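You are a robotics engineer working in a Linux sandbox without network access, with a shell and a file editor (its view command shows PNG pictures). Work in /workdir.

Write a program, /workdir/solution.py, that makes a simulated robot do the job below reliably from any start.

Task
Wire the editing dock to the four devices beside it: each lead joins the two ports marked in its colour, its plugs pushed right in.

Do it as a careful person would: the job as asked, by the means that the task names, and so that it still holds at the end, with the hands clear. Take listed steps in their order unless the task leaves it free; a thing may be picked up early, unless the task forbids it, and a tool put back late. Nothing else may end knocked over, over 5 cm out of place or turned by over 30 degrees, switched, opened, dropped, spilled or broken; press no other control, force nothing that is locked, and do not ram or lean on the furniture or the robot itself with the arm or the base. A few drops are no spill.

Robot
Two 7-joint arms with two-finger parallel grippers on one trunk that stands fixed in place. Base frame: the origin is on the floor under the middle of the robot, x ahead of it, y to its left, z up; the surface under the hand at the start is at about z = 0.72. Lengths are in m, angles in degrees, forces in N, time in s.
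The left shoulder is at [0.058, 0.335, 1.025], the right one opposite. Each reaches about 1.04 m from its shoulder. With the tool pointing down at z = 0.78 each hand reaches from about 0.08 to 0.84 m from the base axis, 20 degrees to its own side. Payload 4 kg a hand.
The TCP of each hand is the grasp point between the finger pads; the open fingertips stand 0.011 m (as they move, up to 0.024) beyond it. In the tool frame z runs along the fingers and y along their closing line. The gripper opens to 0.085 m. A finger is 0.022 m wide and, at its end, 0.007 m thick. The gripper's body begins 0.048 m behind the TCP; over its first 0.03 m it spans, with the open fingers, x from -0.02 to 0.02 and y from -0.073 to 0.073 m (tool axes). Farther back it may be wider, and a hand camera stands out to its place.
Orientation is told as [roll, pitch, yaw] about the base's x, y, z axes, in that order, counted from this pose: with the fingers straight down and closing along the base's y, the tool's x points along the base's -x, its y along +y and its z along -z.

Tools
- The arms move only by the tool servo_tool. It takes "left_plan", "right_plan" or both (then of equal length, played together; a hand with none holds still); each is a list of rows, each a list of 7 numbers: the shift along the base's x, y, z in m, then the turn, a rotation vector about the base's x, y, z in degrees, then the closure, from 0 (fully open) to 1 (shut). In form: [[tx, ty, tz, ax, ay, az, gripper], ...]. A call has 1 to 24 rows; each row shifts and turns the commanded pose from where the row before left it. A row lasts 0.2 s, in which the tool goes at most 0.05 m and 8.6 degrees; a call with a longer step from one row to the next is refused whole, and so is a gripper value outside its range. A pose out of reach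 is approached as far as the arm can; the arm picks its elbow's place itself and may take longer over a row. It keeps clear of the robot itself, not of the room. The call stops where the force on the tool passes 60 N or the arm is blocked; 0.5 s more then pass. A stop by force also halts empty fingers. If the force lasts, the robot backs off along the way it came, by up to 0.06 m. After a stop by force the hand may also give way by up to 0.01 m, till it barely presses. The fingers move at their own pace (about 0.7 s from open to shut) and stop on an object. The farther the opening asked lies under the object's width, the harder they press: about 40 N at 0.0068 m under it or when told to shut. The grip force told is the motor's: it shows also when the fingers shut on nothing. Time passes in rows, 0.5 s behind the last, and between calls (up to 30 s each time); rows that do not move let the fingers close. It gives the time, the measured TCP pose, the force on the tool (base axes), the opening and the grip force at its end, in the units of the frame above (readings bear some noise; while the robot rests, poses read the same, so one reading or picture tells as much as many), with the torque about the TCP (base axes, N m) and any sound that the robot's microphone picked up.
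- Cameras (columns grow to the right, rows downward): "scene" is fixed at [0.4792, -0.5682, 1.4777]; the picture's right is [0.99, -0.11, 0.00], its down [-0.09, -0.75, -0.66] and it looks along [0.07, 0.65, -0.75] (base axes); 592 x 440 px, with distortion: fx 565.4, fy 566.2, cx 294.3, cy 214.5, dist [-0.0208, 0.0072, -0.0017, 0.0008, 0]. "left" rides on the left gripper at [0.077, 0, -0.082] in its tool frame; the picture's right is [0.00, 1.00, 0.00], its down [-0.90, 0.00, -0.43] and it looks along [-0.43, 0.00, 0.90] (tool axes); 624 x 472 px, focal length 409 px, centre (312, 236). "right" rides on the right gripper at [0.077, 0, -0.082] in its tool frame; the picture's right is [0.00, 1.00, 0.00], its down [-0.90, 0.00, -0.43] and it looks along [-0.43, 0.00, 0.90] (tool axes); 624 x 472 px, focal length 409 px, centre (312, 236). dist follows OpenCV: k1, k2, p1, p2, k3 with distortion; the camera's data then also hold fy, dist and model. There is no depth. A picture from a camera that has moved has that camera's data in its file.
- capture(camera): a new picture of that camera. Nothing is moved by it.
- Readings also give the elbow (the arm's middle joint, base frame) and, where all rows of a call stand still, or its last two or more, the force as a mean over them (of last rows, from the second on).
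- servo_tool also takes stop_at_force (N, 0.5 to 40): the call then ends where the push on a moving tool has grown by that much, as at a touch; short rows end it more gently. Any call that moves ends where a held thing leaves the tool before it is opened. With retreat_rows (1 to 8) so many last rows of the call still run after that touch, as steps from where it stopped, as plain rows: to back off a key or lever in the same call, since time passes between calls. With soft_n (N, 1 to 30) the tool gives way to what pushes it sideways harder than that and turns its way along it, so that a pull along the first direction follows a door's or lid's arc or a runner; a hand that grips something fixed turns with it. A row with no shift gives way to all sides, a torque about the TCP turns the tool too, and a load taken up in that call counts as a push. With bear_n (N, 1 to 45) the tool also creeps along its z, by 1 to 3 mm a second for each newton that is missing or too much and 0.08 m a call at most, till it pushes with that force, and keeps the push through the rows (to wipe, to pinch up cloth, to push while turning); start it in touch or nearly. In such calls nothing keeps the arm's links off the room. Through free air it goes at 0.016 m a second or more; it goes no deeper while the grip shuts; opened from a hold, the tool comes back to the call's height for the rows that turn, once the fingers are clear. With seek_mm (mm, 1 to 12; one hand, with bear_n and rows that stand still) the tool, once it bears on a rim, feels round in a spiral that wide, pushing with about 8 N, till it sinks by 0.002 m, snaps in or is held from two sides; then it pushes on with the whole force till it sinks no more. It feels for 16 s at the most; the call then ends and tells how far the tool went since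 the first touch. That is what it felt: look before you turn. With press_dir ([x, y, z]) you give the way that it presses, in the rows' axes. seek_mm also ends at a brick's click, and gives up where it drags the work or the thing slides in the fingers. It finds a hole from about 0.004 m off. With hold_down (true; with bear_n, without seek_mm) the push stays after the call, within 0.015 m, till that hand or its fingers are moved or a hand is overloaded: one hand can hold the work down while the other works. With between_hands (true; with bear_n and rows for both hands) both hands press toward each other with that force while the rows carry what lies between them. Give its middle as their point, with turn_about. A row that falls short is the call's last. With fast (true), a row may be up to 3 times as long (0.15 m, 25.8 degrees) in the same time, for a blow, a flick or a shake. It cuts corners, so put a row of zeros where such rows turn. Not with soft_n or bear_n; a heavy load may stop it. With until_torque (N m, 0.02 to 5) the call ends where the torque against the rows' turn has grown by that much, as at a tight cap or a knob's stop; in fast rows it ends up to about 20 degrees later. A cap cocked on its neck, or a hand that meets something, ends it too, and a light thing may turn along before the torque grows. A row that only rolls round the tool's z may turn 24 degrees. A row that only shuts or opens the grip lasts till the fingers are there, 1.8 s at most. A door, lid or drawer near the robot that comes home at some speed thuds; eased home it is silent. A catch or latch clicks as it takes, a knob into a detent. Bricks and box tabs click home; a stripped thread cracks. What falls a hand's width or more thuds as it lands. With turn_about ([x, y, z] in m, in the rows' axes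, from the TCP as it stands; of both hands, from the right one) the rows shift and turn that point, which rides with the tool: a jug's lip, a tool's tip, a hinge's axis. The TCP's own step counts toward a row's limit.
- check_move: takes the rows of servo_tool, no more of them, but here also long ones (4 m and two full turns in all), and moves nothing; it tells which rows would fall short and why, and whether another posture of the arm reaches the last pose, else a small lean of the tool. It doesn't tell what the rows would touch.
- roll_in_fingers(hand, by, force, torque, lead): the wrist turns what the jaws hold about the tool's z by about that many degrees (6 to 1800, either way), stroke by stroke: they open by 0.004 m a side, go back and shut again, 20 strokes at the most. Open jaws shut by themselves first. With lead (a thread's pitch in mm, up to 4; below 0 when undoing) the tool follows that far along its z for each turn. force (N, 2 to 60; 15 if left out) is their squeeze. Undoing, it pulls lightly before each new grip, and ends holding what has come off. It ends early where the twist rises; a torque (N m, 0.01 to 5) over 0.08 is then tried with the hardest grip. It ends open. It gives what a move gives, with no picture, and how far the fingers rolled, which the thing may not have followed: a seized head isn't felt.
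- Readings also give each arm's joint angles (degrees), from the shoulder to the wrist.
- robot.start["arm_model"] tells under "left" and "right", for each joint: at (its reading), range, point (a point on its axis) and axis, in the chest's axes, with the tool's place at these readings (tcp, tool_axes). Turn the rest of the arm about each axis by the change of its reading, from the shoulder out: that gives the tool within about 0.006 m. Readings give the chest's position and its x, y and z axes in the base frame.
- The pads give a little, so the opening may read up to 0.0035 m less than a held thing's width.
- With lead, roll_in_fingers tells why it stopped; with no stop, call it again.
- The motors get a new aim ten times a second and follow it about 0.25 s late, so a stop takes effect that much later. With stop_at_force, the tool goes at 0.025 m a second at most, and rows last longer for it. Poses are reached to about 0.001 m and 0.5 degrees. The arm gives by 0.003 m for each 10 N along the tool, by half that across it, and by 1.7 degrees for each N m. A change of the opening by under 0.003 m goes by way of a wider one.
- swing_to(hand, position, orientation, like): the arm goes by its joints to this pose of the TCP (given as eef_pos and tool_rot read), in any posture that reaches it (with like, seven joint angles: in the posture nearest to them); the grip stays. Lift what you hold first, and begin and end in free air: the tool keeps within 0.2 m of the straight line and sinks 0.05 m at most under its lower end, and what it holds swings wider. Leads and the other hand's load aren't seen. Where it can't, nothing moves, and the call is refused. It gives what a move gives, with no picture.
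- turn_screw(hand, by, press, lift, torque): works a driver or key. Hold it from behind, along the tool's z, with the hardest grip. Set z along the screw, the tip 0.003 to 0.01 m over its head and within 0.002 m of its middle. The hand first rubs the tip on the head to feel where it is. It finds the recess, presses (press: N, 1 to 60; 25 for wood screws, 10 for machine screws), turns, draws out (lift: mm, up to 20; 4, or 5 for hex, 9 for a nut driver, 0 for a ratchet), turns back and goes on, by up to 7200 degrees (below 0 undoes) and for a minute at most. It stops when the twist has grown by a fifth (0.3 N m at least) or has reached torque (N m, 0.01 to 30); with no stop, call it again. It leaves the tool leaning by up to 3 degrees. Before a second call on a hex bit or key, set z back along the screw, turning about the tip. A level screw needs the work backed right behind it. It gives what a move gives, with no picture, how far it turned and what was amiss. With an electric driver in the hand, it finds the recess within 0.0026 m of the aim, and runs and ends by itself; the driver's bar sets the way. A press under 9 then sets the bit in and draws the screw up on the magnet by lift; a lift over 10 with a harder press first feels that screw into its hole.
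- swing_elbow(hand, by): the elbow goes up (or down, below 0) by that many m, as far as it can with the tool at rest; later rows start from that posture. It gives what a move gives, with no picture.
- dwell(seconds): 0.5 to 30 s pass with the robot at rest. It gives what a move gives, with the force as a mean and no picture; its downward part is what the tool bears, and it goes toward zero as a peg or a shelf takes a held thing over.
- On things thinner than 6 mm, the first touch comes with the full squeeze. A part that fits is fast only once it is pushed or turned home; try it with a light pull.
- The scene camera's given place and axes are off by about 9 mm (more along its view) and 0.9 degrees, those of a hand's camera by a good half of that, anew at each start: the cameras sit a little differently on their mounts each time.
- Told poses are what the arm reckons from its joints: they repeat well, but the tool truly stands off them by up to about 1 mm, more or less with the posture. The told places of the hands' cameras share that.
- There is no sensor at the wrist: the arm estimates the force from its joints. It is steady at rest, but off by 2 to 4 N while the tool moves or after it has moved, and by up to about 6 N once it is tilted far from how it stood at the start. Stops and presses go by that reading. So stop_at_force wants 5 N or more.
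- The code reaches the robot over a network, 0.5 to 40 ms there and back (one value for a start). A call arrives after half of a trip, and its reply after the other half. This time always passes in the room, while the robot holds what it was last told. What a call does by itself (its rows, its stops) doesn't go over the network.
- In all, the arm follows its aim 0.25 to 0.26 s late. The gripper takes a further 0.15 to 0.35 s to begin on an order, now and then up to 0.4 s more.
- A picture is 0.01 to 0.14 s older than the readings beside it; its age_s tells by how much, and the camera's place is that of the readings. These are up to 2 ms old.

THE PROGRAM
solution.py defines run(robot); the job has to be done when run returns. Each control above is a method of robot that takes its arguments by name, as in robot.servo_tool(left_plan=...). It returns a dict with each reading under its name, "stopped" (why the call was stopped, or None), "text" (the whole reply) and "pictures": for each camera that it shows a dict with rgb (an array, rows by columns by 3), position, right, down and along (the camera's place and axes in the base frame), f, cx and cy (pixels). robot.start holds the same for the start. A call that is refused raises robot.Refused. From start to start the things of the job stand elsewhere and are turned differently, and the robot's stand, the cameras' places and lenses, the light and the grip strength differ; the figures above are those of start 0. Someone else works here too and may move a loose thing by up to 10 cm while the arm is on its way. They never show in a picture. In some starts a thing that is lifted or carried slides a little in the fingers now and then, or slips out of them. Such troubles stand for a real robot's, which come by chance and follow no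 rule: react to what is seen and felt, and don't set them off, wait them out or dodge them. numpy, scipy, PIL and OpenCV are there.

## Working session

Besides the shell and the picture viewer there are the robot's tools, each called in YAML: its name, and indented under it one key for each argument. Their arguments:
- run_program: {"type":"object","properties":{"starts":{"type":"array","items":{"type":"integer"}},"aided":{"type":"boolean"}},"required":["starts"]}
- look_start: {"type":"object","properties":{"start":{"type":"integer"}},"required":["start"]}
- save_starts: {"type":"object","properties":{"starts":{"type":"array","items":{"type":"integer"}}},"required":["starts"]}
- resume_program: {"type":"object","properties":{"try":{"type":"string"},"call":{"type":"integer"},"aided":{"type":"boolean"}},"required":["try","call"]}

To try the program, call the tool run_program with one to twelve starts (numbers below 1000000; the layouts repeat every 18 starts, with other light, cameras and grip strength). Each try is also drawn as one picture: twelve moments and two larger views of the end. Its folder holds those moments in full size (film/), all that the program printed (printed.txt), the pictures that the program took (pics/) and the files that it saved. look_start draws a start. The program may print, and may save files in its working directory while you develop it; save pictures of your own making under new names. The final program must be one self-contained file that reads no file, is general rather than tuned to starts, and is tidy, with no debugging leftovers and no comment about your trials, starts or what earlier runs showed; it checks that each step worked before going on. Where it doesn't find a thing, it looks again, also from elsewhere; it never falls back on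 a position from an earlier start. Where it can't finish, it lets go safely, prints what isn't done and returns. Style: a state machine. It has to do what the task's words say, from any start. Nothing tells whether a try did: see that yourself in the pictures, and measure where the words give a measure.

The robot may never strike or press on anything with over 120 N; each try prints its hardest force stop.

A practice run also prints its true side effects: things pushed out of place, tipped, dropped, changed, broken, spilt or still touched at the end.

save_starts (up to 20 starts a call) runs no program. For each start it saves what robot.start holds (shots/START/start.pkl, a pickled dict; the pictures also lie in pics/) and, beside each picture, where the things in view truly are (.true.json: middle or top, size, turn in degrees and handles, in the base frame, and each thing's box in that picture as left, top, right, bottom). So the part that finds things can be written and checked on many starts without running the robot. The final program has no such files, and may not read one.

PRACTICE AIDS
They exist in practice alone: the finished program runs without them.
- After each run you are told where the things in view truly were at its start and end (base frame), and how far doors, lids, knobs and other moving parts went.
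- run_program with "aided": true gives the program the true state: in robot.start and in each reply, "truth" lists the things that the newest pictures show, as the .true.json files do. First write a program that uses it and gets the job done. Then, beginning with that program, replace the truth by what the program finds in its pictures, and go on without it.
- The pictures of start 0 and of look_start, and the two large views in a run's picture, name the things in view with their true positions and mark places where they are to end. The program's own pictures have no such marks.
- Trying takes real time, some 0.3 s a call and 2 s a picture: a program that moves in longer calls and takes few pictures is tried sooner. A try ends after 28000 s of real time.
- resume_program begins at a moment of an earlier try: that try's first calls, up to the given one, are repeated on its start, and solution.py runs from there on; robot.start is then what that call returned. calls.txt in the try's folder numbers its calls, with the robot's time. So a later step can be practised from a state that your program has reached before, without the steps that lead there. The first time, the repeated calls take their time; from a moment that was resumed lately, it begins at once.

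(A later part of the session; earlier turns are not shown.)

```bash
cd /workdir; cat src/g_job.py src/z_dev.py; cat dev/build.sh
```

```text
# ---------------------------------------------------------------- the job

TRAVEL_HEIGHT = 0.145
MAX_TRIES = 8
CALIBRATION_VIEWS = ((0.34, 0, 20, 0), (0.25, 35, 20, 0), (0.27, 0, 3, 0), (0.25, -35, 20, 0),
                     (0.24, 0, 35, 0), (0.23, 0, 22, 15), (0.23, 0, 22, -15))
# Changes to the aim for one try after another: height (m), pitch and roll (degrees).
AIM_CHANGES = ((0, 0, 0), (0.002, 3, 0), (-0.003, 0, 3), (0.004, -3, -3))


class Wiring:
    """The state machine. Each state is a method that returns the next one."""

    def __init__(self, robot):
        self.robot = robot
        self.arms = [Arm(robot, "right"), Arm(robot, "left")]
        self.arm = None
        self.board = None
        self.done = set()
        self.tries = dict.fromkeys(PORTS, 0)
        self.searches = self.inspections = 0
        self.port = self.plug = self.sighted_in = self.grasp = self.held = None
        self.aims = 0

    def run(self):
        state = self.get_ready
        while state:
            try:
                state = state()
            except (Interrupted, self.robot.Refused) as trouble:
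                print(f"{state.__name__}: {trouble}")
                state = self.recover if state not in (self.recover, self.finish) else None

    # ------------------------------------------------------------ helpers

    def use(self, arm):
        """Make this arm the working one, with the other out of its way."""
        if self.arm not in (arm, None):
            self.arm.rise(self.board[2, 3] + TRAVEL_HEIGHT)
            self.arm.park()
        self.arm = arm
        if arm.board_height:
            self.board[2, 3] = arm.board_height

    def choose_arm(self, *poses):
        """Use the arm that reaches these poses (board frame) best, but keep the present one if it does so easily."""
        def stretch(arm):
            return max(arm.stretch(self.board @ pose) for pose in poses)

        if stretch(self.arm) > EASY:
            self.use(min((arm for arm in self.arms if arm.board_height), key=stretch))

    def travel(self, pose, opening=WIDE_OPEN):
        """Take the empty hand over the devices to a pose (board frame), coming down along the fingers."""
        self.arm.rise(self.board[2, 3] + TRAVEL_HEIGHT)
        self.arm.closure = 1 - opening / WIDE_OPEN
        above = pose @ frame((0, 0, max(TRAVEL_HEIGHT - pose[2, 3], 0) / pose[2, 2]))
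        self.arm.move(*(self.arm.nearest_reachable(self.board @ place) for place in (above, pose)))

    def track_board(self, view):
        """Bring the board's pose up to date from a view. Returns whether the view showed enough of it."""
        board, _, rings = fit_board([view], self.board, 0.006)
        if len(rings) < 2 and (rough := spot_board(view)) is not None:
            rough[2, 3] = self.board[2, 3]
            board, _, rings = fit_board([view], rough, 0.015)
        moved = np.linalg.norm(board[:2, 3] - self.board[:2, 3]) > 0.003
        if len(rings) < (2 if moved else 1):
            return False
        self.board = board
        return True

    def holds_plug(self):
        return abs(self.arm.opening - self.port.kind.width) < 0.0022

    def hand_for(self, plug):
        """The hand's pose in the base frame that puts the held plug at this pose (board frame)."""
        return self.board @ plug @ inv(self.held)

    def depth(self):
        """Where the held plug's shoulder is along the port's axis; 0 is right in."""
        return (inv(self.board) @ self.arm.pose @ self.held)[0, 3]

    def seating(self, view, port):
        """The pose (board frame) of the plug that this view shows in a port, or None."""
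        plug, seen = fit_plug([view], self.board @ port_frame(port) @ frame((-0.001, 0, 0)), port.colour, port.kind,
                              (0.003, 0.0005, 0.0003, 1, 1.5, 1.5))
        return inv(self.board) @ plug if seen > 0.45 else None

    # ------------------------------------------------------------ states: getting to know the place

    def get_ready(self):
        for arm in self.arms:
            arm.get_ready()
            arm.park()
        return self.find_board

    def find_board(self):
        """Look round with both hands until the port marks are in view."""
        self.searches += 1
        if self.searches > 6:
            print("The dock was not found.")
            return self.finish
        for reach, heading, arm in product((0.36, 0.24), (0, 35, -35, 70), self.arms[::-1]):
            place = frame(arm.shoulder, heading * arm.sign - 10 * arm.sign) @ frame((reach, 0, 0), 10 * arm.sign, 12)
            arm.closure = 0.0
            arm.move(place)
            self.board = spot_board(arm.look())
            arm.park()
            if self.board is not None:
                return self.calibrate
        return self.find_board

    def calibrate(self):
        """Measure the board, and how each camera sits on its hand, from several sides."""
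        for arm in self.arms:
            poses = [aim_camera((0, 0.06 * arm.sign, PORT_HEIGHT), *view) for view in CALIBRATION_VIEWS]
            if arm.board_height or arm.stretch(self.board @ poses[0]) > FARTHEST + 0.02:
                continue
            self.use(arm)
            self.travel(poses[0])
            views, biases = [], []
            for pose in poses:
                arm.move(arm.nearest_reachable(self.board @ pose))
                views.append(arm.look())
                biases.append(arm.bias + views[-1].told[:3, 3] - apply(arm.pose, CAMERA))
                if len(views) == 1 and (rough := spot_board(views[0])) is not None:
                    self.board = rough
            board, mount, rings = fit_board(views, self.board, 0.018, calibrate=True)
            if len(rings) < 15:
                return self.back_off_and_search
            self.board, arm.mount, arm.bias, arm.board_height = board, mount, np.mean(biases, 0), board[2, 3]
        if not any(arm.board_height for arm in self.arms):
            return self.back_off_and_search
        self.use(self.arm or next(arm for arm in self.arms if arm.board_height))
        return self.next_port

    def back_off_and_search(self):
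        if self.arm:
            self.arm.rise(TABLE_HEIGHT + BOARD_THICKNESS + TRAVEL_HEIGHT)
            self.arm.park()
        return self.find_board

    # ------------------------------------------------------------ states: one plug

    def next_port(self):
        waiting = [port for port in PORTS if port not in self.done and self.tries[port] < MAX_TRIES]
        if not waiting:
            return self.inspect
        self.port = min(waiting, key=lambda port: self.tries[port] // (MAX_TRIES // 2))
        self.tries[self.port] += 1
        return self.find_plug

    def find_plug(self):
        """Look the board over for a free plug that fits the port, first on the side where its cable comes from."""
        port = self.port
        side = np.sign(port.y) if abs(port.y) > 0.1 else -np.sign(port.y)
        kinds = {other.kind for other in PORTS if other.colour == port.colour}
        for x, y in ((-0.10, 0.2 * side), (-0.10, 0), (-0.10, -0.2 * side), (-0.2, 0.2 * side), (-0.2, -0.2 * side)):
            pose = frame((x, y, 0.17), 0, 5)
            self.choose_arm(pose)
            self.travel(pose)
            view = self.arm.look()
            if not self.track_board(view):
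                return self.back_off_and_search
            found = []
            plan = Plan(view, self.board, port.kind.height / 2, (x - 0.04, y), 0.2)
            for rough in spot_plugs(plan, port.colour, port.kind)[:4]:
                fits = {kind: fit_plug([view], rough, port.colour, kind, (0.003, 0.002, 0.001, 3, 3, 6)) for kind in kinds}
                plug, seen = fits[port.kind]
                if seen > 0.5 and seen >= max(other for _, other in fits.values()) and not self.is_plugged(view, plug):
                    found.append(inv(self.board) @ plug)
            if found:
                self.plug, self.sighted_in = max(found, key=lambda plug: side * plug[1, 3]), (self.arm, view)
                return self.approach
        print(f"No free plug was seen for the {port.name}.")
        return self.next_port

    def is_plugged(self, view, plug):
        """Whether what seems to lie at this pose is really a plug that sits in its port."""
        middle = view.project(apply(plug, (-0.015, 0, 0)))
        return any(np.linalg.norm(view.project(apply(self.board @ port_frame(port), (-0.015, 0, 0))) - middle) < 15
                   for port in self.done if port.colour == self.port.colour)

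    def approach(self):
        """Hover over the plug, see that it is still there, and choose where the fingers come down."""
        port = self.port
        grasp = plan_grasp(self.plug, port.kind)
        if grasp is None:
            print(f"The plug for the {port.name} lies where the hand has no room.")
            return self.next_port
        self.choose_arm(grasp.final, port_frame(port) @ frame((-PAD_SETBACK, 0, 0), 0, TILT))
        self.travel(grasp.beside @ frame((0, 0, 0.06)), grasp.opening)
        views = [self.arm.look()]
        expected = self.board @ self.plug
        plug, seen = fit_plug(views, expected, port.colour, port.kind, (0.003, 0.003, 0.001, 4, 4, 4))
        if seen < 0.45:
            return self.next_port
        if self.sighted_in[0] is self.arm and np.linalg.norm(plug[:3, 3] - expected[:3, 3]) < 0.004:
            views.append(self.sighted_in[1])
            plug, _ = fit_plug(views, plug, port.colour, port.kind, (0.001, 0.001, 0.0015, 4, 4, 2))
        self.plug = inv(self.board) @ plug
        plans = [Plan(view, self.board, 0.003, self.plug[:2, 3], 0.08) for view in views]
        masks = [np.max([plan.mask(colour) for colour in COLOURS], 0) for plan in plans]
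        self.grasp = plan_grasp(self.plug, port.kind, lambda points: np.max(
            [plan.at(mask, apply(self.board, points)) for plan, mask in zip(plans, masks)], 0))
        return self.take if self.grasp else self.next_port

    def take(self):
        arm, grasp = self.arm, self.grasp
        landing, beside, final = (self.board @ pose for pose in grasp[:3])
        arm.move(landing @ frame((0, 0, 0.04)), step=0.025)
        arm.settle(landing @ frame((0, 0, 0.016)))
        arm.move(landing, beside, final, step=0.005, turn=2.5)
        arm.grip(0)
        if not self.holds_plug():
            print(f"The fingers missed the plug for the {self.port.name}.")
            return self.let_go
        held = inv(arm.pose) @ self.board @ frame(grasp.final[:3, 3] * [1, 1, 0] - grasp.beside[:3, 3] * [1, 1, 0]) @ self.plug
        self.held = frame(held[:3, 3] * [1, 0, 1], 0, angles(held)[1], angles(held)[2] / 2)
        self.aims = 0
        return self.carry

    def carry(self):
        arm = self.arm
        arm.move(frame((0, 0, 0.035)) @ arm.pose, step=0.015)
        free_end = not any(port.colour == self.port.colour for port in self.done)
        way = way_to_port(inv(self.board) @ arm.pose @ self.held, self.port, free_end and bool(self.done))
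        if way:
            arm.move(*(arm.nearest_reachable(self.hand_for(pose)) for pose in way), step=0.022, turn=6)
        return self.aim

    def aim(self):
        """Measure the port, then the plug in the fingers."""
        arm, port = self.arm, self.port
        for aside in (0, -0.08 * np.sign(port.y)):
            arm.move(arm.nearest_reachable(self.board @ frame((-0.105, port.y + aside, 0.058), 0, 28)), step=0.02, turn=6)
            if not self.holds_plug():
                return self.let_go
            if self.track_board(arm.look()):
                break
        else:
            return self.set_down
        arm.move(self.hand_for(frame((-0.085, port.y, 0.045))), step=0.02, turn=6)
        view = arm.look()
        for spread in ((0.003, 0.0007, 0.0008, 4, 4, 1), (0.006, 0.0007, 0.003, 6, 10, 1)):
            plug, seen = fit_plug([view], arm.pose @ self.held, port.colour, port.kind, spread)
            if seen > 0.5:
                self.held = inv(arm.pose) @ plug
                break
        else:
            return self.set_down
        if clearance(port_frame(port) @ inv(self.held), gripper_points(port.kind.width)) < 0.0015:
            return self.set_down
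        return self.insert

    def insert(self):
        """Feel the plug into the port and push till it snaps home."""
        arm, port = self.arm, self.port
        height, pitch, roll = AIM_CHANGES[self.aims]
        self.aims += 1

        def poised(gap):
            # Pushing tips the hand forward, so the plug starts with its nose a little up.
            return self.hand_for(frame((-gap, port.y, PORT_HEIGHT + height), 0, 3 + pitch, roll) @ frame((-port.kind.tip, 0, 0)))

        arm.move(poised(0.02), step=0.02)
        arm.settle(poised(0.005))
        arm.heard = ""
        inward = self.board[:3, 0].tolist()
        arm.play(np.zeros((3, 6)), bear_n=15, seek_mm=5, press_dir=inward)
        if "snap" not in arm.heard and self.holds_plug() and self.depth() > 0.002 - port.kind.tip:
            self.rock_home()
        if not self.holds_plug():
            return self.let_go
        if "snap" in arm.heard and self.depth() > -0.004:
            return self.release
        arm.move(frame(-0.025 * self.board[:3, 0]) @ arm.pose, step=0.005)
        return self.aim if self.aims < len(AIM_CHANGES) else self.set_down

    def rock_home(self):
        """Push a plug that has entered its port harder, rocking it a little."""
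        arm = self.arm
        inward, left = self.board[:3, 0], self.board[:3, 1]
        pivot = (arm.pose @ self.held)[:3, 3] - apply(arm.pose, (0, 0, FINGERTIP))
        turns = [-1.5 * left] * 2 + [1.5 * sign * inward for sign in (1, 1, -1, -1, -1, -1, 1, 1)] + [0 * left] * 3
        arm.play([np.r_[0, 0, 0, turn] for turn in turns], bear_n=18, press_dir=inward.tolist(), turn_about=pivot.tolist())

    def release(self):
        """Let the plug go and see that it sits right in."""
        arm, port = self.arm, self.port
        arm.grip(port.kind.width + 0.008)
        self.held = None
        arm.move(arm.pose @ frame((0, 0, 0.025)), step=0.01)
        arm.closure = 0.0
        arm.move(arm.pose @ frame((0, 0, 0.06)), step=0.02)
        view = arm.look()
        self.track_board(view)
        plug = self.seating(view, port)
        if plug is not None and plug[0, 3] > -0.002:
            print(f"Connected: {port.name}.")
            self.done.add(port)
        return self.next_port

    # ------------------------------------------------------------ states: trouble and the end

    def set_down(self):
        """Lay the held plug on the board to take it afresh."""
        plug = inv(self.board) @ self.arm.pose @ self.held
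        spot = frame((np.clip(plug[0, 3], -0.13, -0.06), np.clip(plug[1, 3], -0.27, 0.27), 0), angles(plug)[0])
        low = self.board @ straddle(spot, self.arm.opening, -PAD_SETBACK, 0, TILT, 0) @ frame((0, 0, 0.005))
        self.arm.move(frame((0, 0, 0.03)) @ low, low, step=0.012, turn=6)
        return self.let_go

    def let_go(self):
        self.held = None
        self.arm.grip(min(self.arm.opening + 0.012, WIDE_OPEN))
        self.arm.rise(self.board[2, 3] + TRAVEL_HEIGHT)
        return self.next_port

    def recover(self):
        if self.port is None:
            return self.back_off_and_search
        self.tries[self.port] += self.held is not None
        if self.held is not None and self.holds_plug() and self.tries[self.port] <= MAX_TRIES:
            return self.set_down
        return self.let_go

    def inspect(self):
        """Look at every connected plug once more; one that has come loose is connected again."""
        self.inspections += 1
        for group in ((READER, BACKUP), (DOCK_RED, DOCK_BLUE, DOCK_WHITE, DOCK_YELLOW), (SCREEN, SERVER)):
            pose = aim_camera((-0.01, np.mean([port.y for port in group]), PORT_HEIGHT), 0.24, 0, 12, 0)
            self.choose_arm(pose)
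            self.travel(pose)
            view = self.arm.look()
            self.track_board(view)
            for port in self.done.intersection(group):
                plug = self.seating(view, port)
                if plug is None or plug[0, 3] < -0.0025:
                    print(f"The plug of the {port.name} is not right in.")
                    self.done.remove(port)
        retry = any(port not in self.done and self.tries[port] < MAX_TRIES for port in PORTS)
        return self.next_port if retry and self.inspections < 4 else self.finish

    def finish(self):
        if self.arm:
            self.arm.rise(TABLE_HEIGHT + BOARD_THICKNESS + TRAVEL_HEIGHT)
            self.arm.park()
        missing = [port.name for port in PORTS if port not in self.done]
        print("Not done: no plug in the " + ", ".join(missing) + "." if missing else "All four leads are connected.")
        return None


def run(robot):
    Wiring(robot).run()


# ======== development logging ========
import pickle, time as _time
np.set_printoptions(precision=4, suppress=True, linewidth=200)
_KINDS={17:USB_A,14:USB_C,21:HDMI,15:RJ45}
_S={'n':0,'state':'','job':None,'truth':None,'calls':0}
_log=open('log.txt','w')
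def _p(*a): print(*a,file=_log,flush=True)
def _fmt(D): return '%s %s'%((D[:3,3]*1e3).round(1),angles(D).round(1))
class _Proxy:
    def __init__(s,r): s._r=r; s.start=r.start; s.Refused=r.Refused; s.last=r.start
    def __getattr__(s,name):
        f=getattr(s._r,name)
        def call(**kw):
            out=f(**kw); _S['calls']+=1
            if name=='capture':
                _S['n']+=1; job=_S['job']; _S['truth']=out.get('truth')
                arm=[a for a in job.arms if a.side==kw['camera']][0]
                pickle.dump(dict(pictures=out['pictures'],truth=out.get('truth'),read={k:v for k,v in s.last.items() if k not in('pictures','arm_model')},tag=_S['state'],
                    extra=dict(board=None if job.board is None else job.board.copy(),mount=arm.mount,hand=arm.pose,bias=arm.bias,held=job.held,plug=job.plug,port=job.port and PORTS.index(job.port))),open('cap_%03d.pkl'%_S['n'],'wb'))
                _p('   pic',_S['n'],kw['camera'])
            else:
                s.last=out
                extra=[l for l in out['text'].split('\n') if not l.startswith(('stops so','stopped','time','left_','right_','chest','left j','right j'))]
                side='left' if 'left_plan' in kw or kw.get('hand')=='left' else 'right'
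                F=np.array(out[side+'_wrist_force'])
                if out['stopped'] or extra or np.linalg.norm(F)>5: _p('   call',_S['calls'],side,'F',F,'w',out[side+'_grip_width'],(out['stopped'] or '')[:150],extra)
            return out
        return call
def _near(P,colour):
    best=None
    for t in _S['truth'] or []:
        if t['name']==colour+' plug':
            k=_KINDS[round(t['size'][0]*1000)]
            T=frame(t['centre'],t['yaw']+90,t['tilt']-90)@frame((t['size'][2]/2-k.tip,0,0)); T[:3,3]+=_S['job'].arm.bias
            if best is None or np.linalg.norm(T[:3,3]-P[:3,3])<np.linalg.norm(best[:3,3]-P[:3,3]): best=T
    return '' if best is None else 'err '+_fmt(inv(best)@P)
_fit_plug=fit_plug
def fit_plug(views,plug,colour,kind,spread):
    P,seen=_fit_plug(views,plug,colour,kind,spread)
    _p('   fit',colour,kind.name,len(views),'seen %.2f'%seen,'at',_fmt(inv(_S['job'].board)@P),'moved',_fmt(inv(plug)@P),_near(P,colour)); return P,seen
_fit_board=fit_board
def fit_board(views,board,slack,calibrate=False):
    B,M,r=_fit_board(views,board,slack,calibrate)
    _p('   board',len(r),'rings',_fmt(inv(board)@B),*(['abs',_fmt(B),'mount',_fmt(M)] if calibrate else [])); return B,M,r
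def _wrap(name):
    f=getattr(Wiring,name)
    def g(self):
        _S['state']=name
        if name=='find_plug': _p('=====',self.port.name,'try',self.tries[self.port])
        info=''
        if name=='take': info='slide %.0f aside %.0f tilt %.0f roll %.0f'%((inv(self.grasp.beside)@self.grasp.landing)[0,3]*1e3,(inv(level(self.plug))@self.grasp.final)[1,3]*1e3,angles(self.grasp.final)[1],angles(self.grasp.beside)[2])
        if name in('carry','insert'): info='w %.4f held %s'%(self.arm.opening,_fmt(self.held))
        if name=='carry': info+=' dev '+_fmt(inv(self.board@self.grasp.final)@self.arm.pose)
        if name=='release': info='plug at '+_fmt(inv(self.board@port_frame(self.port))@self.arm.pose@self.held)+' stretch %.3f'%self.arm.stretch(self.arm.pose)
        if name=='next_port' and not self.done: info='bias %s'%[(a.bias*1e3).round(1) for a in self.arms]
        _p(name,self.arm.side if self.arm else '','t=%.0f c=%d'%(self.robot.last['time'],_S['calls']),info)
        return f(self)
    g.__name__=name; setattr(Wiring,name,g)
for _n in [n for n,f in vars(Wiring).items() if callable(f) and f.__code__.co_argcount==1 and not f.__code__.co_flags&4 and n not in('run','holds_plug','depth')]: _wrap(_n)
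_print=print
def print(*a,**k):
    if 'file' in k: return _print(*a,**k)
    _print('>>',*a,file=_log,flush=True)
    if not str(a[0]).startswith('Connected'): _print(*a)
def run(robot):
    job=_S['job']=Wiring(_Proxy(robot)); job.run()
#!/bin/bash
cd /workdir
if [ "$1" = final ]; then cat src/[a-y]_*.py > solution.py; else cat src/[a-z]_*.py > solution.py; fi
python -m py_compile solution.py
```

```bash
cd /workdir; cat runs/012_start0/log.txt | cut -c1-200 | tail -n +150 | grep -v "^   pic\|^   board"; ls runs/012_start0 | head -20; ls runs/012_start0/film; cat dev/use.py dev/show.py
```

```text
find_plug left t=234 c=151 
   fit red USB-C 1 seen 1.00 at [-146.6  214.1    4.4] [27.6  0.1  0.3] moved [-0.2 -1.  -0.1] [-2.4  0.1  0.3] err [-1.4 -1.2 -6.4] [  0.7 -12.9   0.5]
   fit red USB-A 1 seen 0.84 at [-146.5  214.1    4.4] [27.9  1.  -0.1] moved [-0.1 -0.9 -0.1] [-2.1  1.  -0.1] err [-1.4 -1.2 -6.4] [  1.  -12.    0.1]
   fit red USB-C 1 seen 0.19 at [ 4.7 54.1  5.4] [-0.6  0.2  0.2] moved [ 7.7 -1.9  0.9] [-0.6  0.2  0.2] err [  4.9 -18.2 -26.4] [-0.5 -0.8  0.2]
   fit red USB-A 1 seen 0.13 at [-1.3 55.7  4.7] [-1.   0.3 -0.3] moved [ 1.7 -0.3  0.2] [-1.   0.3 -0.3] err [ -1.  -16.6 -27. ] [-1.  -0.7 -0.3]
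approach left t=237 c=154 
   fit red USB-C 1 seen 1.00 at [-141.7  217.3    5.8] [28.2  2.8 -0.7] moved [5.8 0.6 1.4] [ 0.5  2.7 -1. ] err [ 4.5 -0.6 -6.3] [  1.3 -10.2  -0.4]
take left t=240 c=156 slide 29 aside -0 tilt 15 roll 0
carry left t=246 c=160 w 0.0144 held [18.3 -0.  -4.2] [  0.  -12.1  -0.2] dev [-0.4  0.2  1.2] [-0.1 -0.1 -0.3]
aim left t=247 c=161 
   fit red USB-C 1 seen 0.04 at [-86.5 273.9  44.8] [-0.1 -0.2  1.6] moved [-1.6 -0.6 -0.1] [-0.1 -0.3  1.6] err [ 22.3   1.6 -13.2] [  4.1 -14.2   2.6]
   fit red USB-C 1 seen 0.21 at [-98.1 273.9  40.8] [-1.8 -6.8  2.3] moved [-13.2  -0.7  -4. ] [-1.8 -6.9  2.4] err [ 10.    0.7 -14.3] [  2.4 -20.8   2.9]
set_down left t=251 c=165 
let_go left t=253 c=166 
next_port left t=256 c=168 
===== backup unit try 2
find_plug left t=256 c=168 
   fit red USB-C 1 seen 1.00 at [-111.2  276.4    4.1] [ 5.8 -0.7  0.4] moved [-1.1 -0.2 -0.4] [-1.7 -0.7  0.4] err [ 0.4 -0.7  0.6] [-0.1 -0.7  0.4]
   fit red USB-A 1 seen 0.85 at [-111.5  276.3    4.1] [ 6.9 -0.5  0.6] moved [-1.4 -0.3 -0.4] [-0.6 -0.5  0.6] err [ 0.  -0.8  0.6] [ 1.  -0.5  0.6]
   fit red USB-C 1 seen 0.19 at [ 4.8 54.1  5.4] [-1.5  0.4  0.2] moved [ 7.8 -1.9  0.9] [-1.5  0.4  0.2] err [  5.1 -18.1 -26.4] [-1.5 -0.6  0.2]
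   fit red USB-A 1 seen 0.41 at [-2.8 57.2  4.4] [-7.7  1.3 -0.1] moved [ 0.2  1.2 -0.1] [-7.7  1.3 -0.1] err [ -2.5 -15.  -27.3] [-7.7  0.3 -0.2]
approach left t=258 c=170 
   fit red USB-C 1 seen 1.00 at [-111.3  276.     4. ] [ 5.7 -1.   0.3] moved [-0.2 -0.4 -0.1] [-0.1 -0.3 -0.2] err [ 0.2 -1.1  0.6] [-0.3 -1.   0.3]
   fit red USB-C 2 seen 0.99 at [-111.6  276.2    4.3] [ 6.1 -2.   4.1] moved [-0.2  0.2  0.3] [ 0.4 -1.   3.8] err [-0.1 -0.9  0.9] [ 0.2 -2.   4.1]
take left t=260 c=172 slide 0 aside 0 tilt 15 roll 0
carry left t=267 c=178 w 0.0141 held [17.6  0.  -4.1] [  0.  -17.4   1.9] dev [-0.2 -0.4 -0.5] [0.  0.4 0.2]
aim left t=268 c=179 
   fit red USB-C 1 seen 0.70 at [-84.3 273.6  46. ] [-0.2  1.1 -1.1] moved [ 0.3 -0.8  0.5] [-0.   1.1 -0.8] err [-0.1 -0.9  0.7] [-0.2 -1.9 -1.1]
insert left t=271 c=183 w 0.0141 held [18.  -0.8 -3.8] [ -0.1 -16.3   1.1]
   call 186 left F [-0.7  0.7 -0.5] w 0.0141 stopped in row 3 (left hand): it sank and bears again, or is held from two sides; the commanded pose is now the measured one ['the left tool went since the
release left t=277 c=186 plug at [-1.   0.  -0.4] [-0.1  0.2  0.3] stretch 0.541
   fit red USB-C 1 seen 1.00 at [ -0.3 275.   32.1] [-0.   0.4 -0. ] moved [ 0.7 -0.   0.1] [-0.   0.4 -0. ] err [ 0.5 -1.5  1.1] [-0.1 -1.6 -0. ]
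>> Connected: backup unit.
next_port left t=281 c=190 
===== picture server try 1
find_plug left t=281 c=190 
   fit yellow RJ45 1 seen 1.00 at [ -50.7 -244.2    6.1] [-35.7  -1.    1.2] moved [-0.6  1.2 -0.4] [ 1.8 -1.   1.2] err [-0.2  0.2  0.6] [ 0.1 -1.   1.2]
   fit yellow RJ45 1 seen 0.22 at [  7.1 -55.7   7.4] [ 5.2  1.2 -0.2] moved [9.1 0.3 0.9] [ 5.2  1.2 -0.2] err [  7.8  14.7 -24.2] [ 5.1  1.2 -0.2]
approach right t=287 c=194 
   fit yellow RJ45 1 seen 1.00 at [ -50.6 -244.6    6.1] [-36.3  -1.5  -0.3] moved [ 0.3 -0.3 -0. ] [-0.6 -0.6 -1.5] err [ 0.1 -0.1  0.5] [-0.4 -1.5 -0.3]
   fit yellow RJ45 2 seen 1.00 at [ -50.9 -244.2    6.4] [-36.   -2.3   0.9] moved [-0.5  0.1  0.3] [ 0.4 -0.8  1.2] err [-0.4  0.1  0.9] [-0.1 -2.3  0.9]
take right t=289 c=196 slide -0 aside 0 tilt 15 roll -0
carry right t=295 c=200 w 0.0153 held [18.3  0.  -3. ] [  0.  -17.5   0.3] dev [-0.3 -0.6  0.5] [-0.   0.2  0.3]
aim right t=296 c=201 
   fit yellow RJ45 1 seen 0.65 at [ -84.1 -284.1   44.9] [-0.1 -0.6 -1. ] moved [0.8 0.  0. ] [-0.1 -0.6 -0.7] err [ 0.7  0.  -0.1] [ 0.1 -2.6 -1. ]
insert right t=300 c=205 w 0.0147 held [19.   0.  -3.2] [ -0.2 -18.1  -0.5]
   call 208 right F [0.  1.2 0. ] w 0.0147 stopped in row 3 (right hand): it sank and bears again, or is held from two sides; the commanded pose is now the measured one ['the right tool went since the
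release right t=306 c=208 plug at [-0.3 -0.9 -0.2] [-0.2 -1.2 -1.1] stretch 0.574
   fit yellow RJ45 1 seen 1.00 at [  -0.1 -282.8   32.1] [ 0.3  0.3 -0.2] moved [0.9 0.2 0.1] [ 0.3  0.3 -0.2] err [-0.1 -0.1  0.3] [ 0.5 -0.7 -0.2]
>> Connected: picture server.
next_port right t=311 c=212 
===== dock (blue) try 1
find_plug right t=311 c=212 
   fit blue USB-C 1 seen 0.26 at [-134.5 -206.4    5.2] [-77.7  -0.1  -0.4] moved [-0.4 -1.3  0.2] [-2.7 -0.1 -0.4] err [-0.3  0.2  0.6] [ 0.3 -0.1 -0.4]
   fit blue USB-A 1 seen 0.93 at [-134.4 -206.7    4.9] [-78.    0.7   0.1] moved [-0.1 -1.3 -0.1] [-3.   0.7  0.1] err [-0.   0.3  0.3] [0.  0.7 0.1]
approach right t=313 c=215 
   fit blue USB-A 1 seen 0.87 at [-134.8 -208.1    4.8] [-77.5  -0.3  -0.2] moved [ 1.3 -0.7 -0.2] [ 0.4 -1.  -0.3] err [ 1.3 -0.4  0.2] [ 0.5 -0.3 -0.2]
   fit blue USB-A 2 seen 0.80 at [-134.8 -206.9    5.8] [-77.3  -1.5   1.3] moved [-1.2  0.2  1.1] [ 0.3 -1.2  1.5] err [ 0.1 -0.2  1.3] [ 0.7 -1.5  1.3]
take right t=316 c=217 slide 35 aside 0 tilt 15 roll 0
carry right t=324 c=221 w 0.0168 held [16.7 -0.  -3.5] [  0.  -16.6   0.4] dev [1.1 0.9 0.5] [0.6 0.1 0.5]
   call 223 right F [-0.3  3.2  1. ] w 0.0 stopped in row 3 (right hand): the held thing left the tool; the commanded pose is now the measured one ['heard: thud']
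>> carry: stopped in row 3 (right hand): the held thing left the tool; the commanded pose is now the measured one
recover right t=326 c=223 
let_go right t=326 c=223 
next_port right t=329 c=225 
===== dock (blue) try 3
find_plug right t=329 c=225 
   fit blue USB-C 1 seen 0.30 at [ -59.1 -187.4    5.2] [-54.7  -0.1  -0. ] moved [-0.5  0.2  0.2] [-2.2 -0.1 -0. ] err [0.6 0.1 0.6] [-1.8 -0.1 -0. ]
   fit blue USB-A 1 seen 0.89 at [ -58.7 -187.2    4.6] [-53.5  -0.5  -0. ] moved [-0.5  0.6 -0.4] [-1.  -0.5 -0. ] err [0.7 0.5 0. ] [-0.6 -0.5 -0. ]
approach right t=333 c=227 
   fit blue USB-A 1 seen 0.93 at [ -58.9 -188.2    4.5] [-52.8  -1.1  -0.2] moved [ 0.7 -0.9 -0.1] [ 0.8 -0.6 -0.2] err [ 1.4 -0.3 -0.1] [ 0.1 -1.1 -0.2]
   fit blue USB-A 2 seen 0.88 at [ -59.4 -187.2    5.6] [-52.4  -2.4   1.1] moved [-1.1  0.3  1.1] [ 0.4 -1.3  1.3] err [ 0.3 -0.1  1. ] [ 0.5 -2.4  1.1]
take right t=336 c=229 slide -23 aside 0 tilt 15 roll 0
carry right t=343 c=234 w 0.0168 held [18.4  0.  -2.9] [ -0.  -17.5   0.7] dev [-0.7 -0.2 -0.4] [-0.   0.1 -0.2]
aim right t=349 c=236 
   fit blue USB-A 1 seen 0.87 at [-85.5  23.7  45.4] [-0.4  0.2 -0.9] moved [-0.6 -0.2 -0.1] [-0.2  0.  -0.7] err [-0.1 -0.8  1.3] [-0.4 -1.8 -0.9]
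insert right t=351 c=240 w 0.0168 held [17.8 -0.2 -2.9] [ -0.2 -17.4  -0.1]
   call 245 right F [-1.2  2.5  0. ] w 0.0168 stopped in row 3 (right hand): it sank and bears again, or is held from two sides; the commanded pose is now the measured one ['the right tool went since 
release right t=359 c=245 plug at [-1.2  0.1  0.1] [ 0.2 -0.2 -0.8] stretch 0.673
   fit blue USB-A 1 seen 0.95 at [-0.5 23.6 32.2] [ 0.   0.7 -0. ] moved [0.5 0.1 0.2] [ 0.   0.7 -0. ] err [-0.  -0.6  1.1] [ 0.  -1.3 -0. ]
>> Connected: dock (blue).
next_port right t=364 c=249 
===== card reader try 1
find_plug right t=364 c=249 
   fit blue USB-C 1 seen 0.96 at [-126.3  135.3    4.5] [125.6   0.3   0.2] moved [-0.6 -1.1  0. ] [-1.9  0.3  0.2] err [-2.3 -0.   1.1] [-0.3  0.3  0.2]
   fit blue USB-A 1 seen 0.91 at [-126.2  135.     4.5] [125.8   0.3  -0.4] moved [-0.9 -1.   0. ] [-1.7  0.3 -0.4] err [-2.6  0.1  1.1] [-0.1  0.3 -0.4]
   fit blue USB-C 1 seen 0.46 at [3.6 2.  5.7] [1.5 0.3 0. ] moved [ 6.6 -3.   1.2] [1.5 0.3 0. ] err [  3.6 -22.9 -25.4] [ 1.6 -1.7  0.1]
   fit blue USB-A 1 seen 0.13 at [0.9 3.9 5.1] [-1.2  0.6 -0.1] moved [ 3.9 -1.1  0.6] [-1.2  0.6 -0.1] err [  0.9 -20.9 -25.9] [-1.1 -1.4 -0.1]
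   fit blue USB-C 1 seen 0.34 at [-45.6   1.6   5. ] [175.3  -1.2  -0. ] moved [-7.4  0.4  0.5] [-4.7 -1.2 -0. ] err [-45.6 -23.4 -24.4] [175.4   0.7   0.1]
   fit blue USB-A 1 seen 0.30 at [-45.5  -0.3   5.5] [176.6  -0.2  -0.1] moved [-7.5  2.3  1. ] [-3.4 -0.2 -0.1] err [-45.5 -25.2 -23.9] [176.7   1.8  -0. ]
approach left t=370 c=253 
   fit blue USB-C 1 seen 1.00 at [-128.1  138.1    4.5] [125.8  -1.    0.1] moved [ 3.3 -0.2 -0. ] [ 0.1 -1.3 -0. ] err [ 1.  -0.2  1.1] [-0.1 -1.   0.1]
   fit blue USB-C 2 seen 0.91 at [-127.5  136.9    5.8] [126.   -1.7   2.7] moved [-1.4  0.2  1.2] [ 0.2 -0.7  2.6] err [-0.3  0.   2.3] [ 0.1 -1.7  2.7]
take left t=376 c=255 slide 6 aside 0 tilt 15 roll 0
carry left t=382 c=260 w 0.0141 held [18.2  0.  -3.4] [  0.  -16.6   1.2] dev [-0.4 -0.6  0.4] [ 0.  -0.1  0.2]
aim left t=383 c=261 
   fit blue USB-C 1 seen 0.72 at [-84.9 167.   45.2] [ 0.  -0.5 -1.7] moved [ 0.2 -1.  -0.1] [-0.1 -0.6 -1.4] err [-0.7 -0.7  1.2] [-0.8 -2.5 -1.7]
insert left t=389 c=265 w 0.0141 held [18.3 -1.  -3.6] [ -0.1 -17.2  -0.2]
   call 268 left F [-0.3  0.5  0. ] w 0.0141 stopped in row 3 (left hand): it sank and bears again, or is held from two sides; the commanded pose is now the measured one ['the left tool went since the
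release left t=395 c=268 plug at [-1.3 -0.7  0.4] [-0.3  0.9  0.2] stretch 0.555
   fit blue USB-C 1 seen 0.98 at [ -0.4 167.4  32.1] [ 1.6  0.4 -0.1] moved [ 0.6 -0.6  0.1] [ 1.6  0.4 -0.1] err [-0.2 -1.3  0.4] [-1.3 -0.6 -0.1]
>> Connected: card reader.
next_port left t=399 c=272 
inspect left t=399 c=272 
   fit blue USB-C 1 seen 0.91 at [ -0.4 166.9  32.1] [ 1.1 -0.2 -0.1] moved [ 0.6 -1.1  0.1] [ 1.1 -0.2 -0.1] err [-0.1 -2.   0.4] [-1.8 -1.2 -0.1]
   fit red USB-C 1 seen 0.93 at [ -0.3 275.   32. ] [0.5 0.2 0. ] moved [ 0.7 -0.   0. ] [0.5 0.2 0. ] err [ 0.4 -1.3  1. ] [ 0.5 -1.8  0.1]
   fit white HDMI 1 seen 0.98 at [ -0.3 -23.7  32.2] [ 0.   0.7 -0. ] moved [ 0.7 -0.2  0.2] [ 0.   0.7 -0. ] err [ 0.6 -1.3  0.5] [ 0.1 -0.3 -0. ]
   fit red USB-A 1 seen 0.95 at [-0.3 70.6 32.1] [ 0.3  0.3 -0. ] moved [0.7 0.1 0.1] [ 0.3  0.3 -0. ] err [ 1.1 -1.1  0.4] [ 0.4 -0.7 -0. ]
   fit blue USB-A 1 seen 0.96 at [-0.4 23.9 32.1] [-0.   0.4  0.1] moved [0.6 0.4 0.1] [-0.   0.4  0.1] err [ 0.5 -0.7  0.4] [ 0.  -0.6  0.1]
   fit yellow RJ45 1 seen 0.96 at [ -0.5 -70.   31.9] [-2.5  0.2  0.3] moved [ 0.5  0.5 -0.1] [-2.5  0.2  0.3] err [ 1.  -0.4  0.4] [1.6 0.2 0.3]
   fit yellow RJ45 1 seen 0.93 at [  -0.5 -282.7   31.9] [-1.7  0.   0.2] moved [ 0.5  0.3 -0.1] [-1.7  0.   0.2] err [-0.1 -0.2  0.4] [1.2 0.  0.2]
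   fit white HDMI 1 seen 0.92 at [   0.  -172.1   32.2] [ 1.   0.6 -0.1] moved [1.  0.4 0.2] [ 1.   0.6 -0.1] err [ 0.9 -0.2  0.3] [-1.1  2.6 -0. ]
finish right t=411 c=282 
>> All four leads are connected.
calls.txt
cap_001.pkl
cap_002.pkl
cap_003.pkl
cap_004.pkl
cap_005.pkl
cap_006.pkl
cap_007.pkl
cap_008.pkl
cap_009.pkl
cap_010.pkl
cap_011.pkl
cap_012.pkl
cap_013.pkl
cap_014.pkl
cap_015.pkl
cap_016.pkl
cap_017.pkl
cap_018.pkl
cap_019.pkl
00_0s.png
01_38s.png
02_56s.png
03_81s.png
04_98s.png
05_127s.png
06_156s.png
07_193s.png
08_230s.png
09_284s.png
10_336s.png
11_414s.png
import glob,pickle,json,time,sys,os
for _f in sorted(glob.glob('/workdir/src/[a-y]_*.py')): exec(compile(open(_f).read(),_f,'exec'))
np.set_printoptions(precision=4,suppress=True,linewidth=170)
def loadv(f,mount=None):
    r=pickle.load(open(f,'rb')); c=list(r['pictures'])[0]
    v=View(r['pictures'][c],r['read'][c+'_grip_width'] if c!='scene' else 0.2,np.eye(4) if mount is None else mount); v.cam=c; v.read=r['read']; v.truth=r.get('truth'); v.tag=r.get('tag'); v.extra=r.get('extra'); v.file=f
    return v
def disp(v,g=0.7): return np.ascontiguousarray(np.clip((v.rgb[...,::-1]/255.)**g*255,0,255).astype('uint8'))
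def sheet(ims,cols,name='view/a.png'):
    ims=list(ims)
    while len(ims)%cols: ims.append(ims[0]*0)
    cv2.imwrite('/workdir/'+name,np.vstack([np.hstack(ims[i:i+cols]) for i in range(0,len(ims),cols)]))
def line3(im,v,P,col,s=1,o=(0,0)):
    q=((v.project(P)+0.5-o)*s-0.5)
    cv2.polylines(im,[np.round(q*16).astype(np.int32)],False,col,1,cv2.LINE_AA,4)
KINDS={17:USB_A,14:USB_C,21:HDMI,15:RJ45}
def true_plugs(truth):
    out=[]
    for t in truth or []:
        if 'plug' in t['name']:
            k=KINDS[round(t['size'][0]*1000)]
            out.append((t['name'].split()[0],k,frame(t['centre'],t['yaw']+90)@frame((t['size'][2]/2-k.tip,0,0)),t['tilt']))
    return out
def draw_plug(im,v,P,k,col=(0,255,0),s=1,o=(0,0)):
    pts=np.concatenate(plug_outline(v,P,k))[:,0]
    for q in (v.project(apply(P,pts))+0.5-o)*s-0.5: cv2.circle(im,tuple(np.round(q*16).astype(int)),12,col,-1,cv2.LINE_AA,4)
def crop_plug(v,P,k,r=70,s=2,extra=()):
    c=v.project(apply(P,[-k.length/2,0,0])).astype(int); o=np.clip(c-r,0,[624-2*r,472-2*r])
    im=cv2.resize(disp(v)[o[1]:o[1]+2*r,o[0]:o[0]+2*r],None,fx=s,fy=s,interpolation=cv2.INTER_CUBIC)
    for Q in extra: draw_plug(im,v,Q,k,(255,0,255),s,o)
    draw_plug(im,v,P,k,(0,255,0),s,o); return im
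def rel(A,B):
    D=inv(A)@B; return '%s %s'%((D[:3,3]*1e3).round(1),angles(D).round(1))
import sys,glob,pickle,cv2,numpy as np
d=sys.argv[1]; fs=sorted(glob.glob(d+'/cap*.pkl'))
idx=[int(a) for a in sys.argv[2:]] or range(1,len(fs)+1)
ims=[]
for i in idx:
    r=pickle.load(open(fs[i-1],'rb')); p=list(r['pictures'].values())[0]
    im=cv2.resize(p["rgb"][:,:,::-1],(468,354),interpolation=cv2.INTER_AREA); im=np.clip((im/255.)**0.75*255,0,255).astype('uint8'); cv2.putText(im,str(i),(10,30),0,1,(0,255,255),2); ims.append(im)
while len(ims)%3: ims.append(ims[0]*0)
cv2.imwrite('view/a.png',np.vstack([np.hstack(ims[i:i+3]) for i in range(0,len(ims),3)]))
```

```bash
cd /workdir; python dev/show.py runs/012_start0 21 22 23 24 25 26 41 42 43
```

```text
(no output)
```

View /workdir/view/a.png

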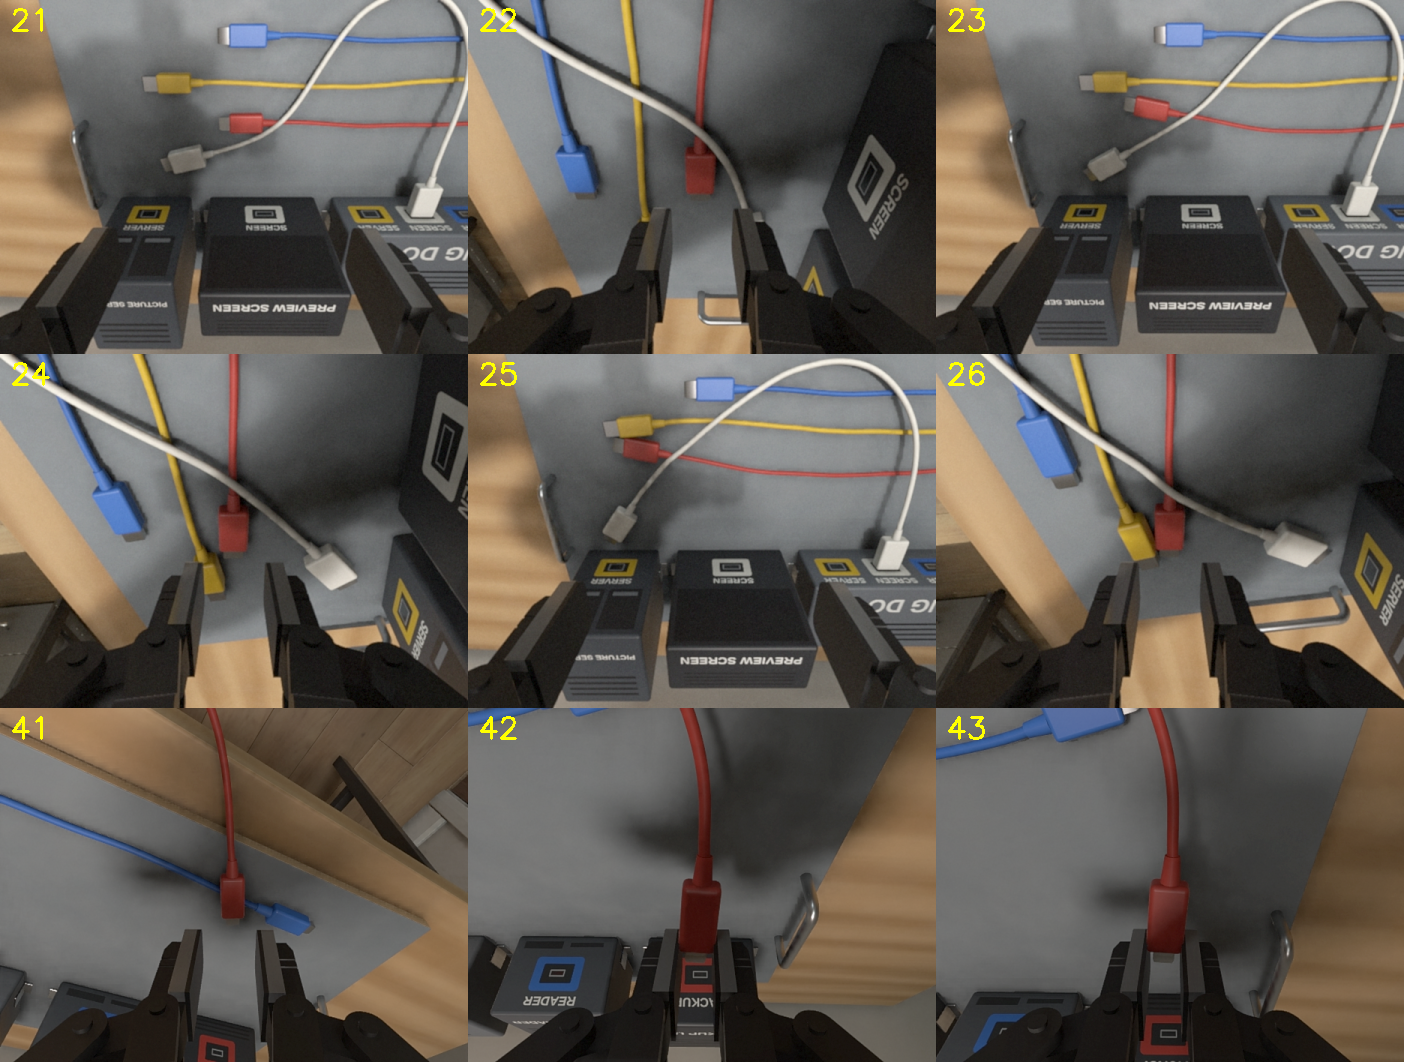

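View /workdir/runs/012_start0/film/11_414s.png

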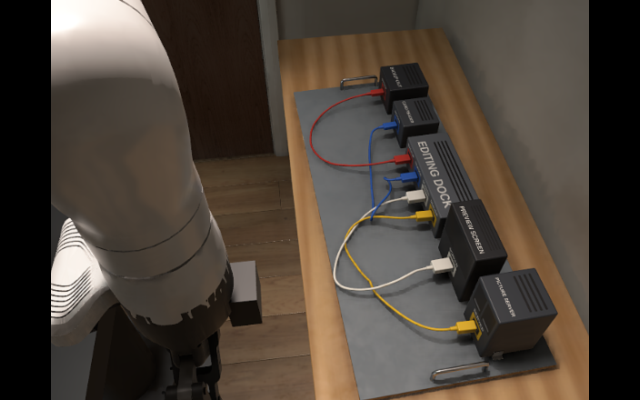

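```bash
cd /workdir; grep -n "=====\|pic" runs/012_start0/log.txt | awk '/=====/{printf "\n%s ", $0; next}{printf "%s ", $3}' | cut -c1-100; python dev/show.py runs/012_start0 30 35 40 49 54 55 56 57 61; sed -n 218,226p runs/012_start0/calls.txt | cut -c1-250
```

```text
1 2 3 4 5 6 7 8 9 10 11 12 13 14 15 
22:===== dock (white) try 1 16 17 18 19 20 
46:===== dock (red) try 1 21 22 
60:===== dock (red) try 2 23 24 
75:===== dock (red) try 3 25 26 27 28 29 
100:===== preview screen try 1 30 31 32 33 34 
125:===== dock (yellow) try 1 35 36 37 38 39 
149:===== backup unit try 1 40 41 42 43 
171:===== backup unit try 2 44 45 46 47 48 
198:===== picture server try 1 49 50 51 52 53 picture 
223:===== dock (blue) try 1 54 55 
240:===== dock (blue) try 3 56 57 58 59 60 
265:===== card reader try 1 61 62 63 64 65 66 67 68 
218 317.6 s servo_tool
219 318.8 s servo_tool
220 321.9 s servo_tool
221 323.6 s servo_tool
222 324.7 s servo_tool
223 325.8 s servo_tool
224 327.3 s servo_tool
225 329.3 s servo_tool
226 333.0 s servo_tool
```

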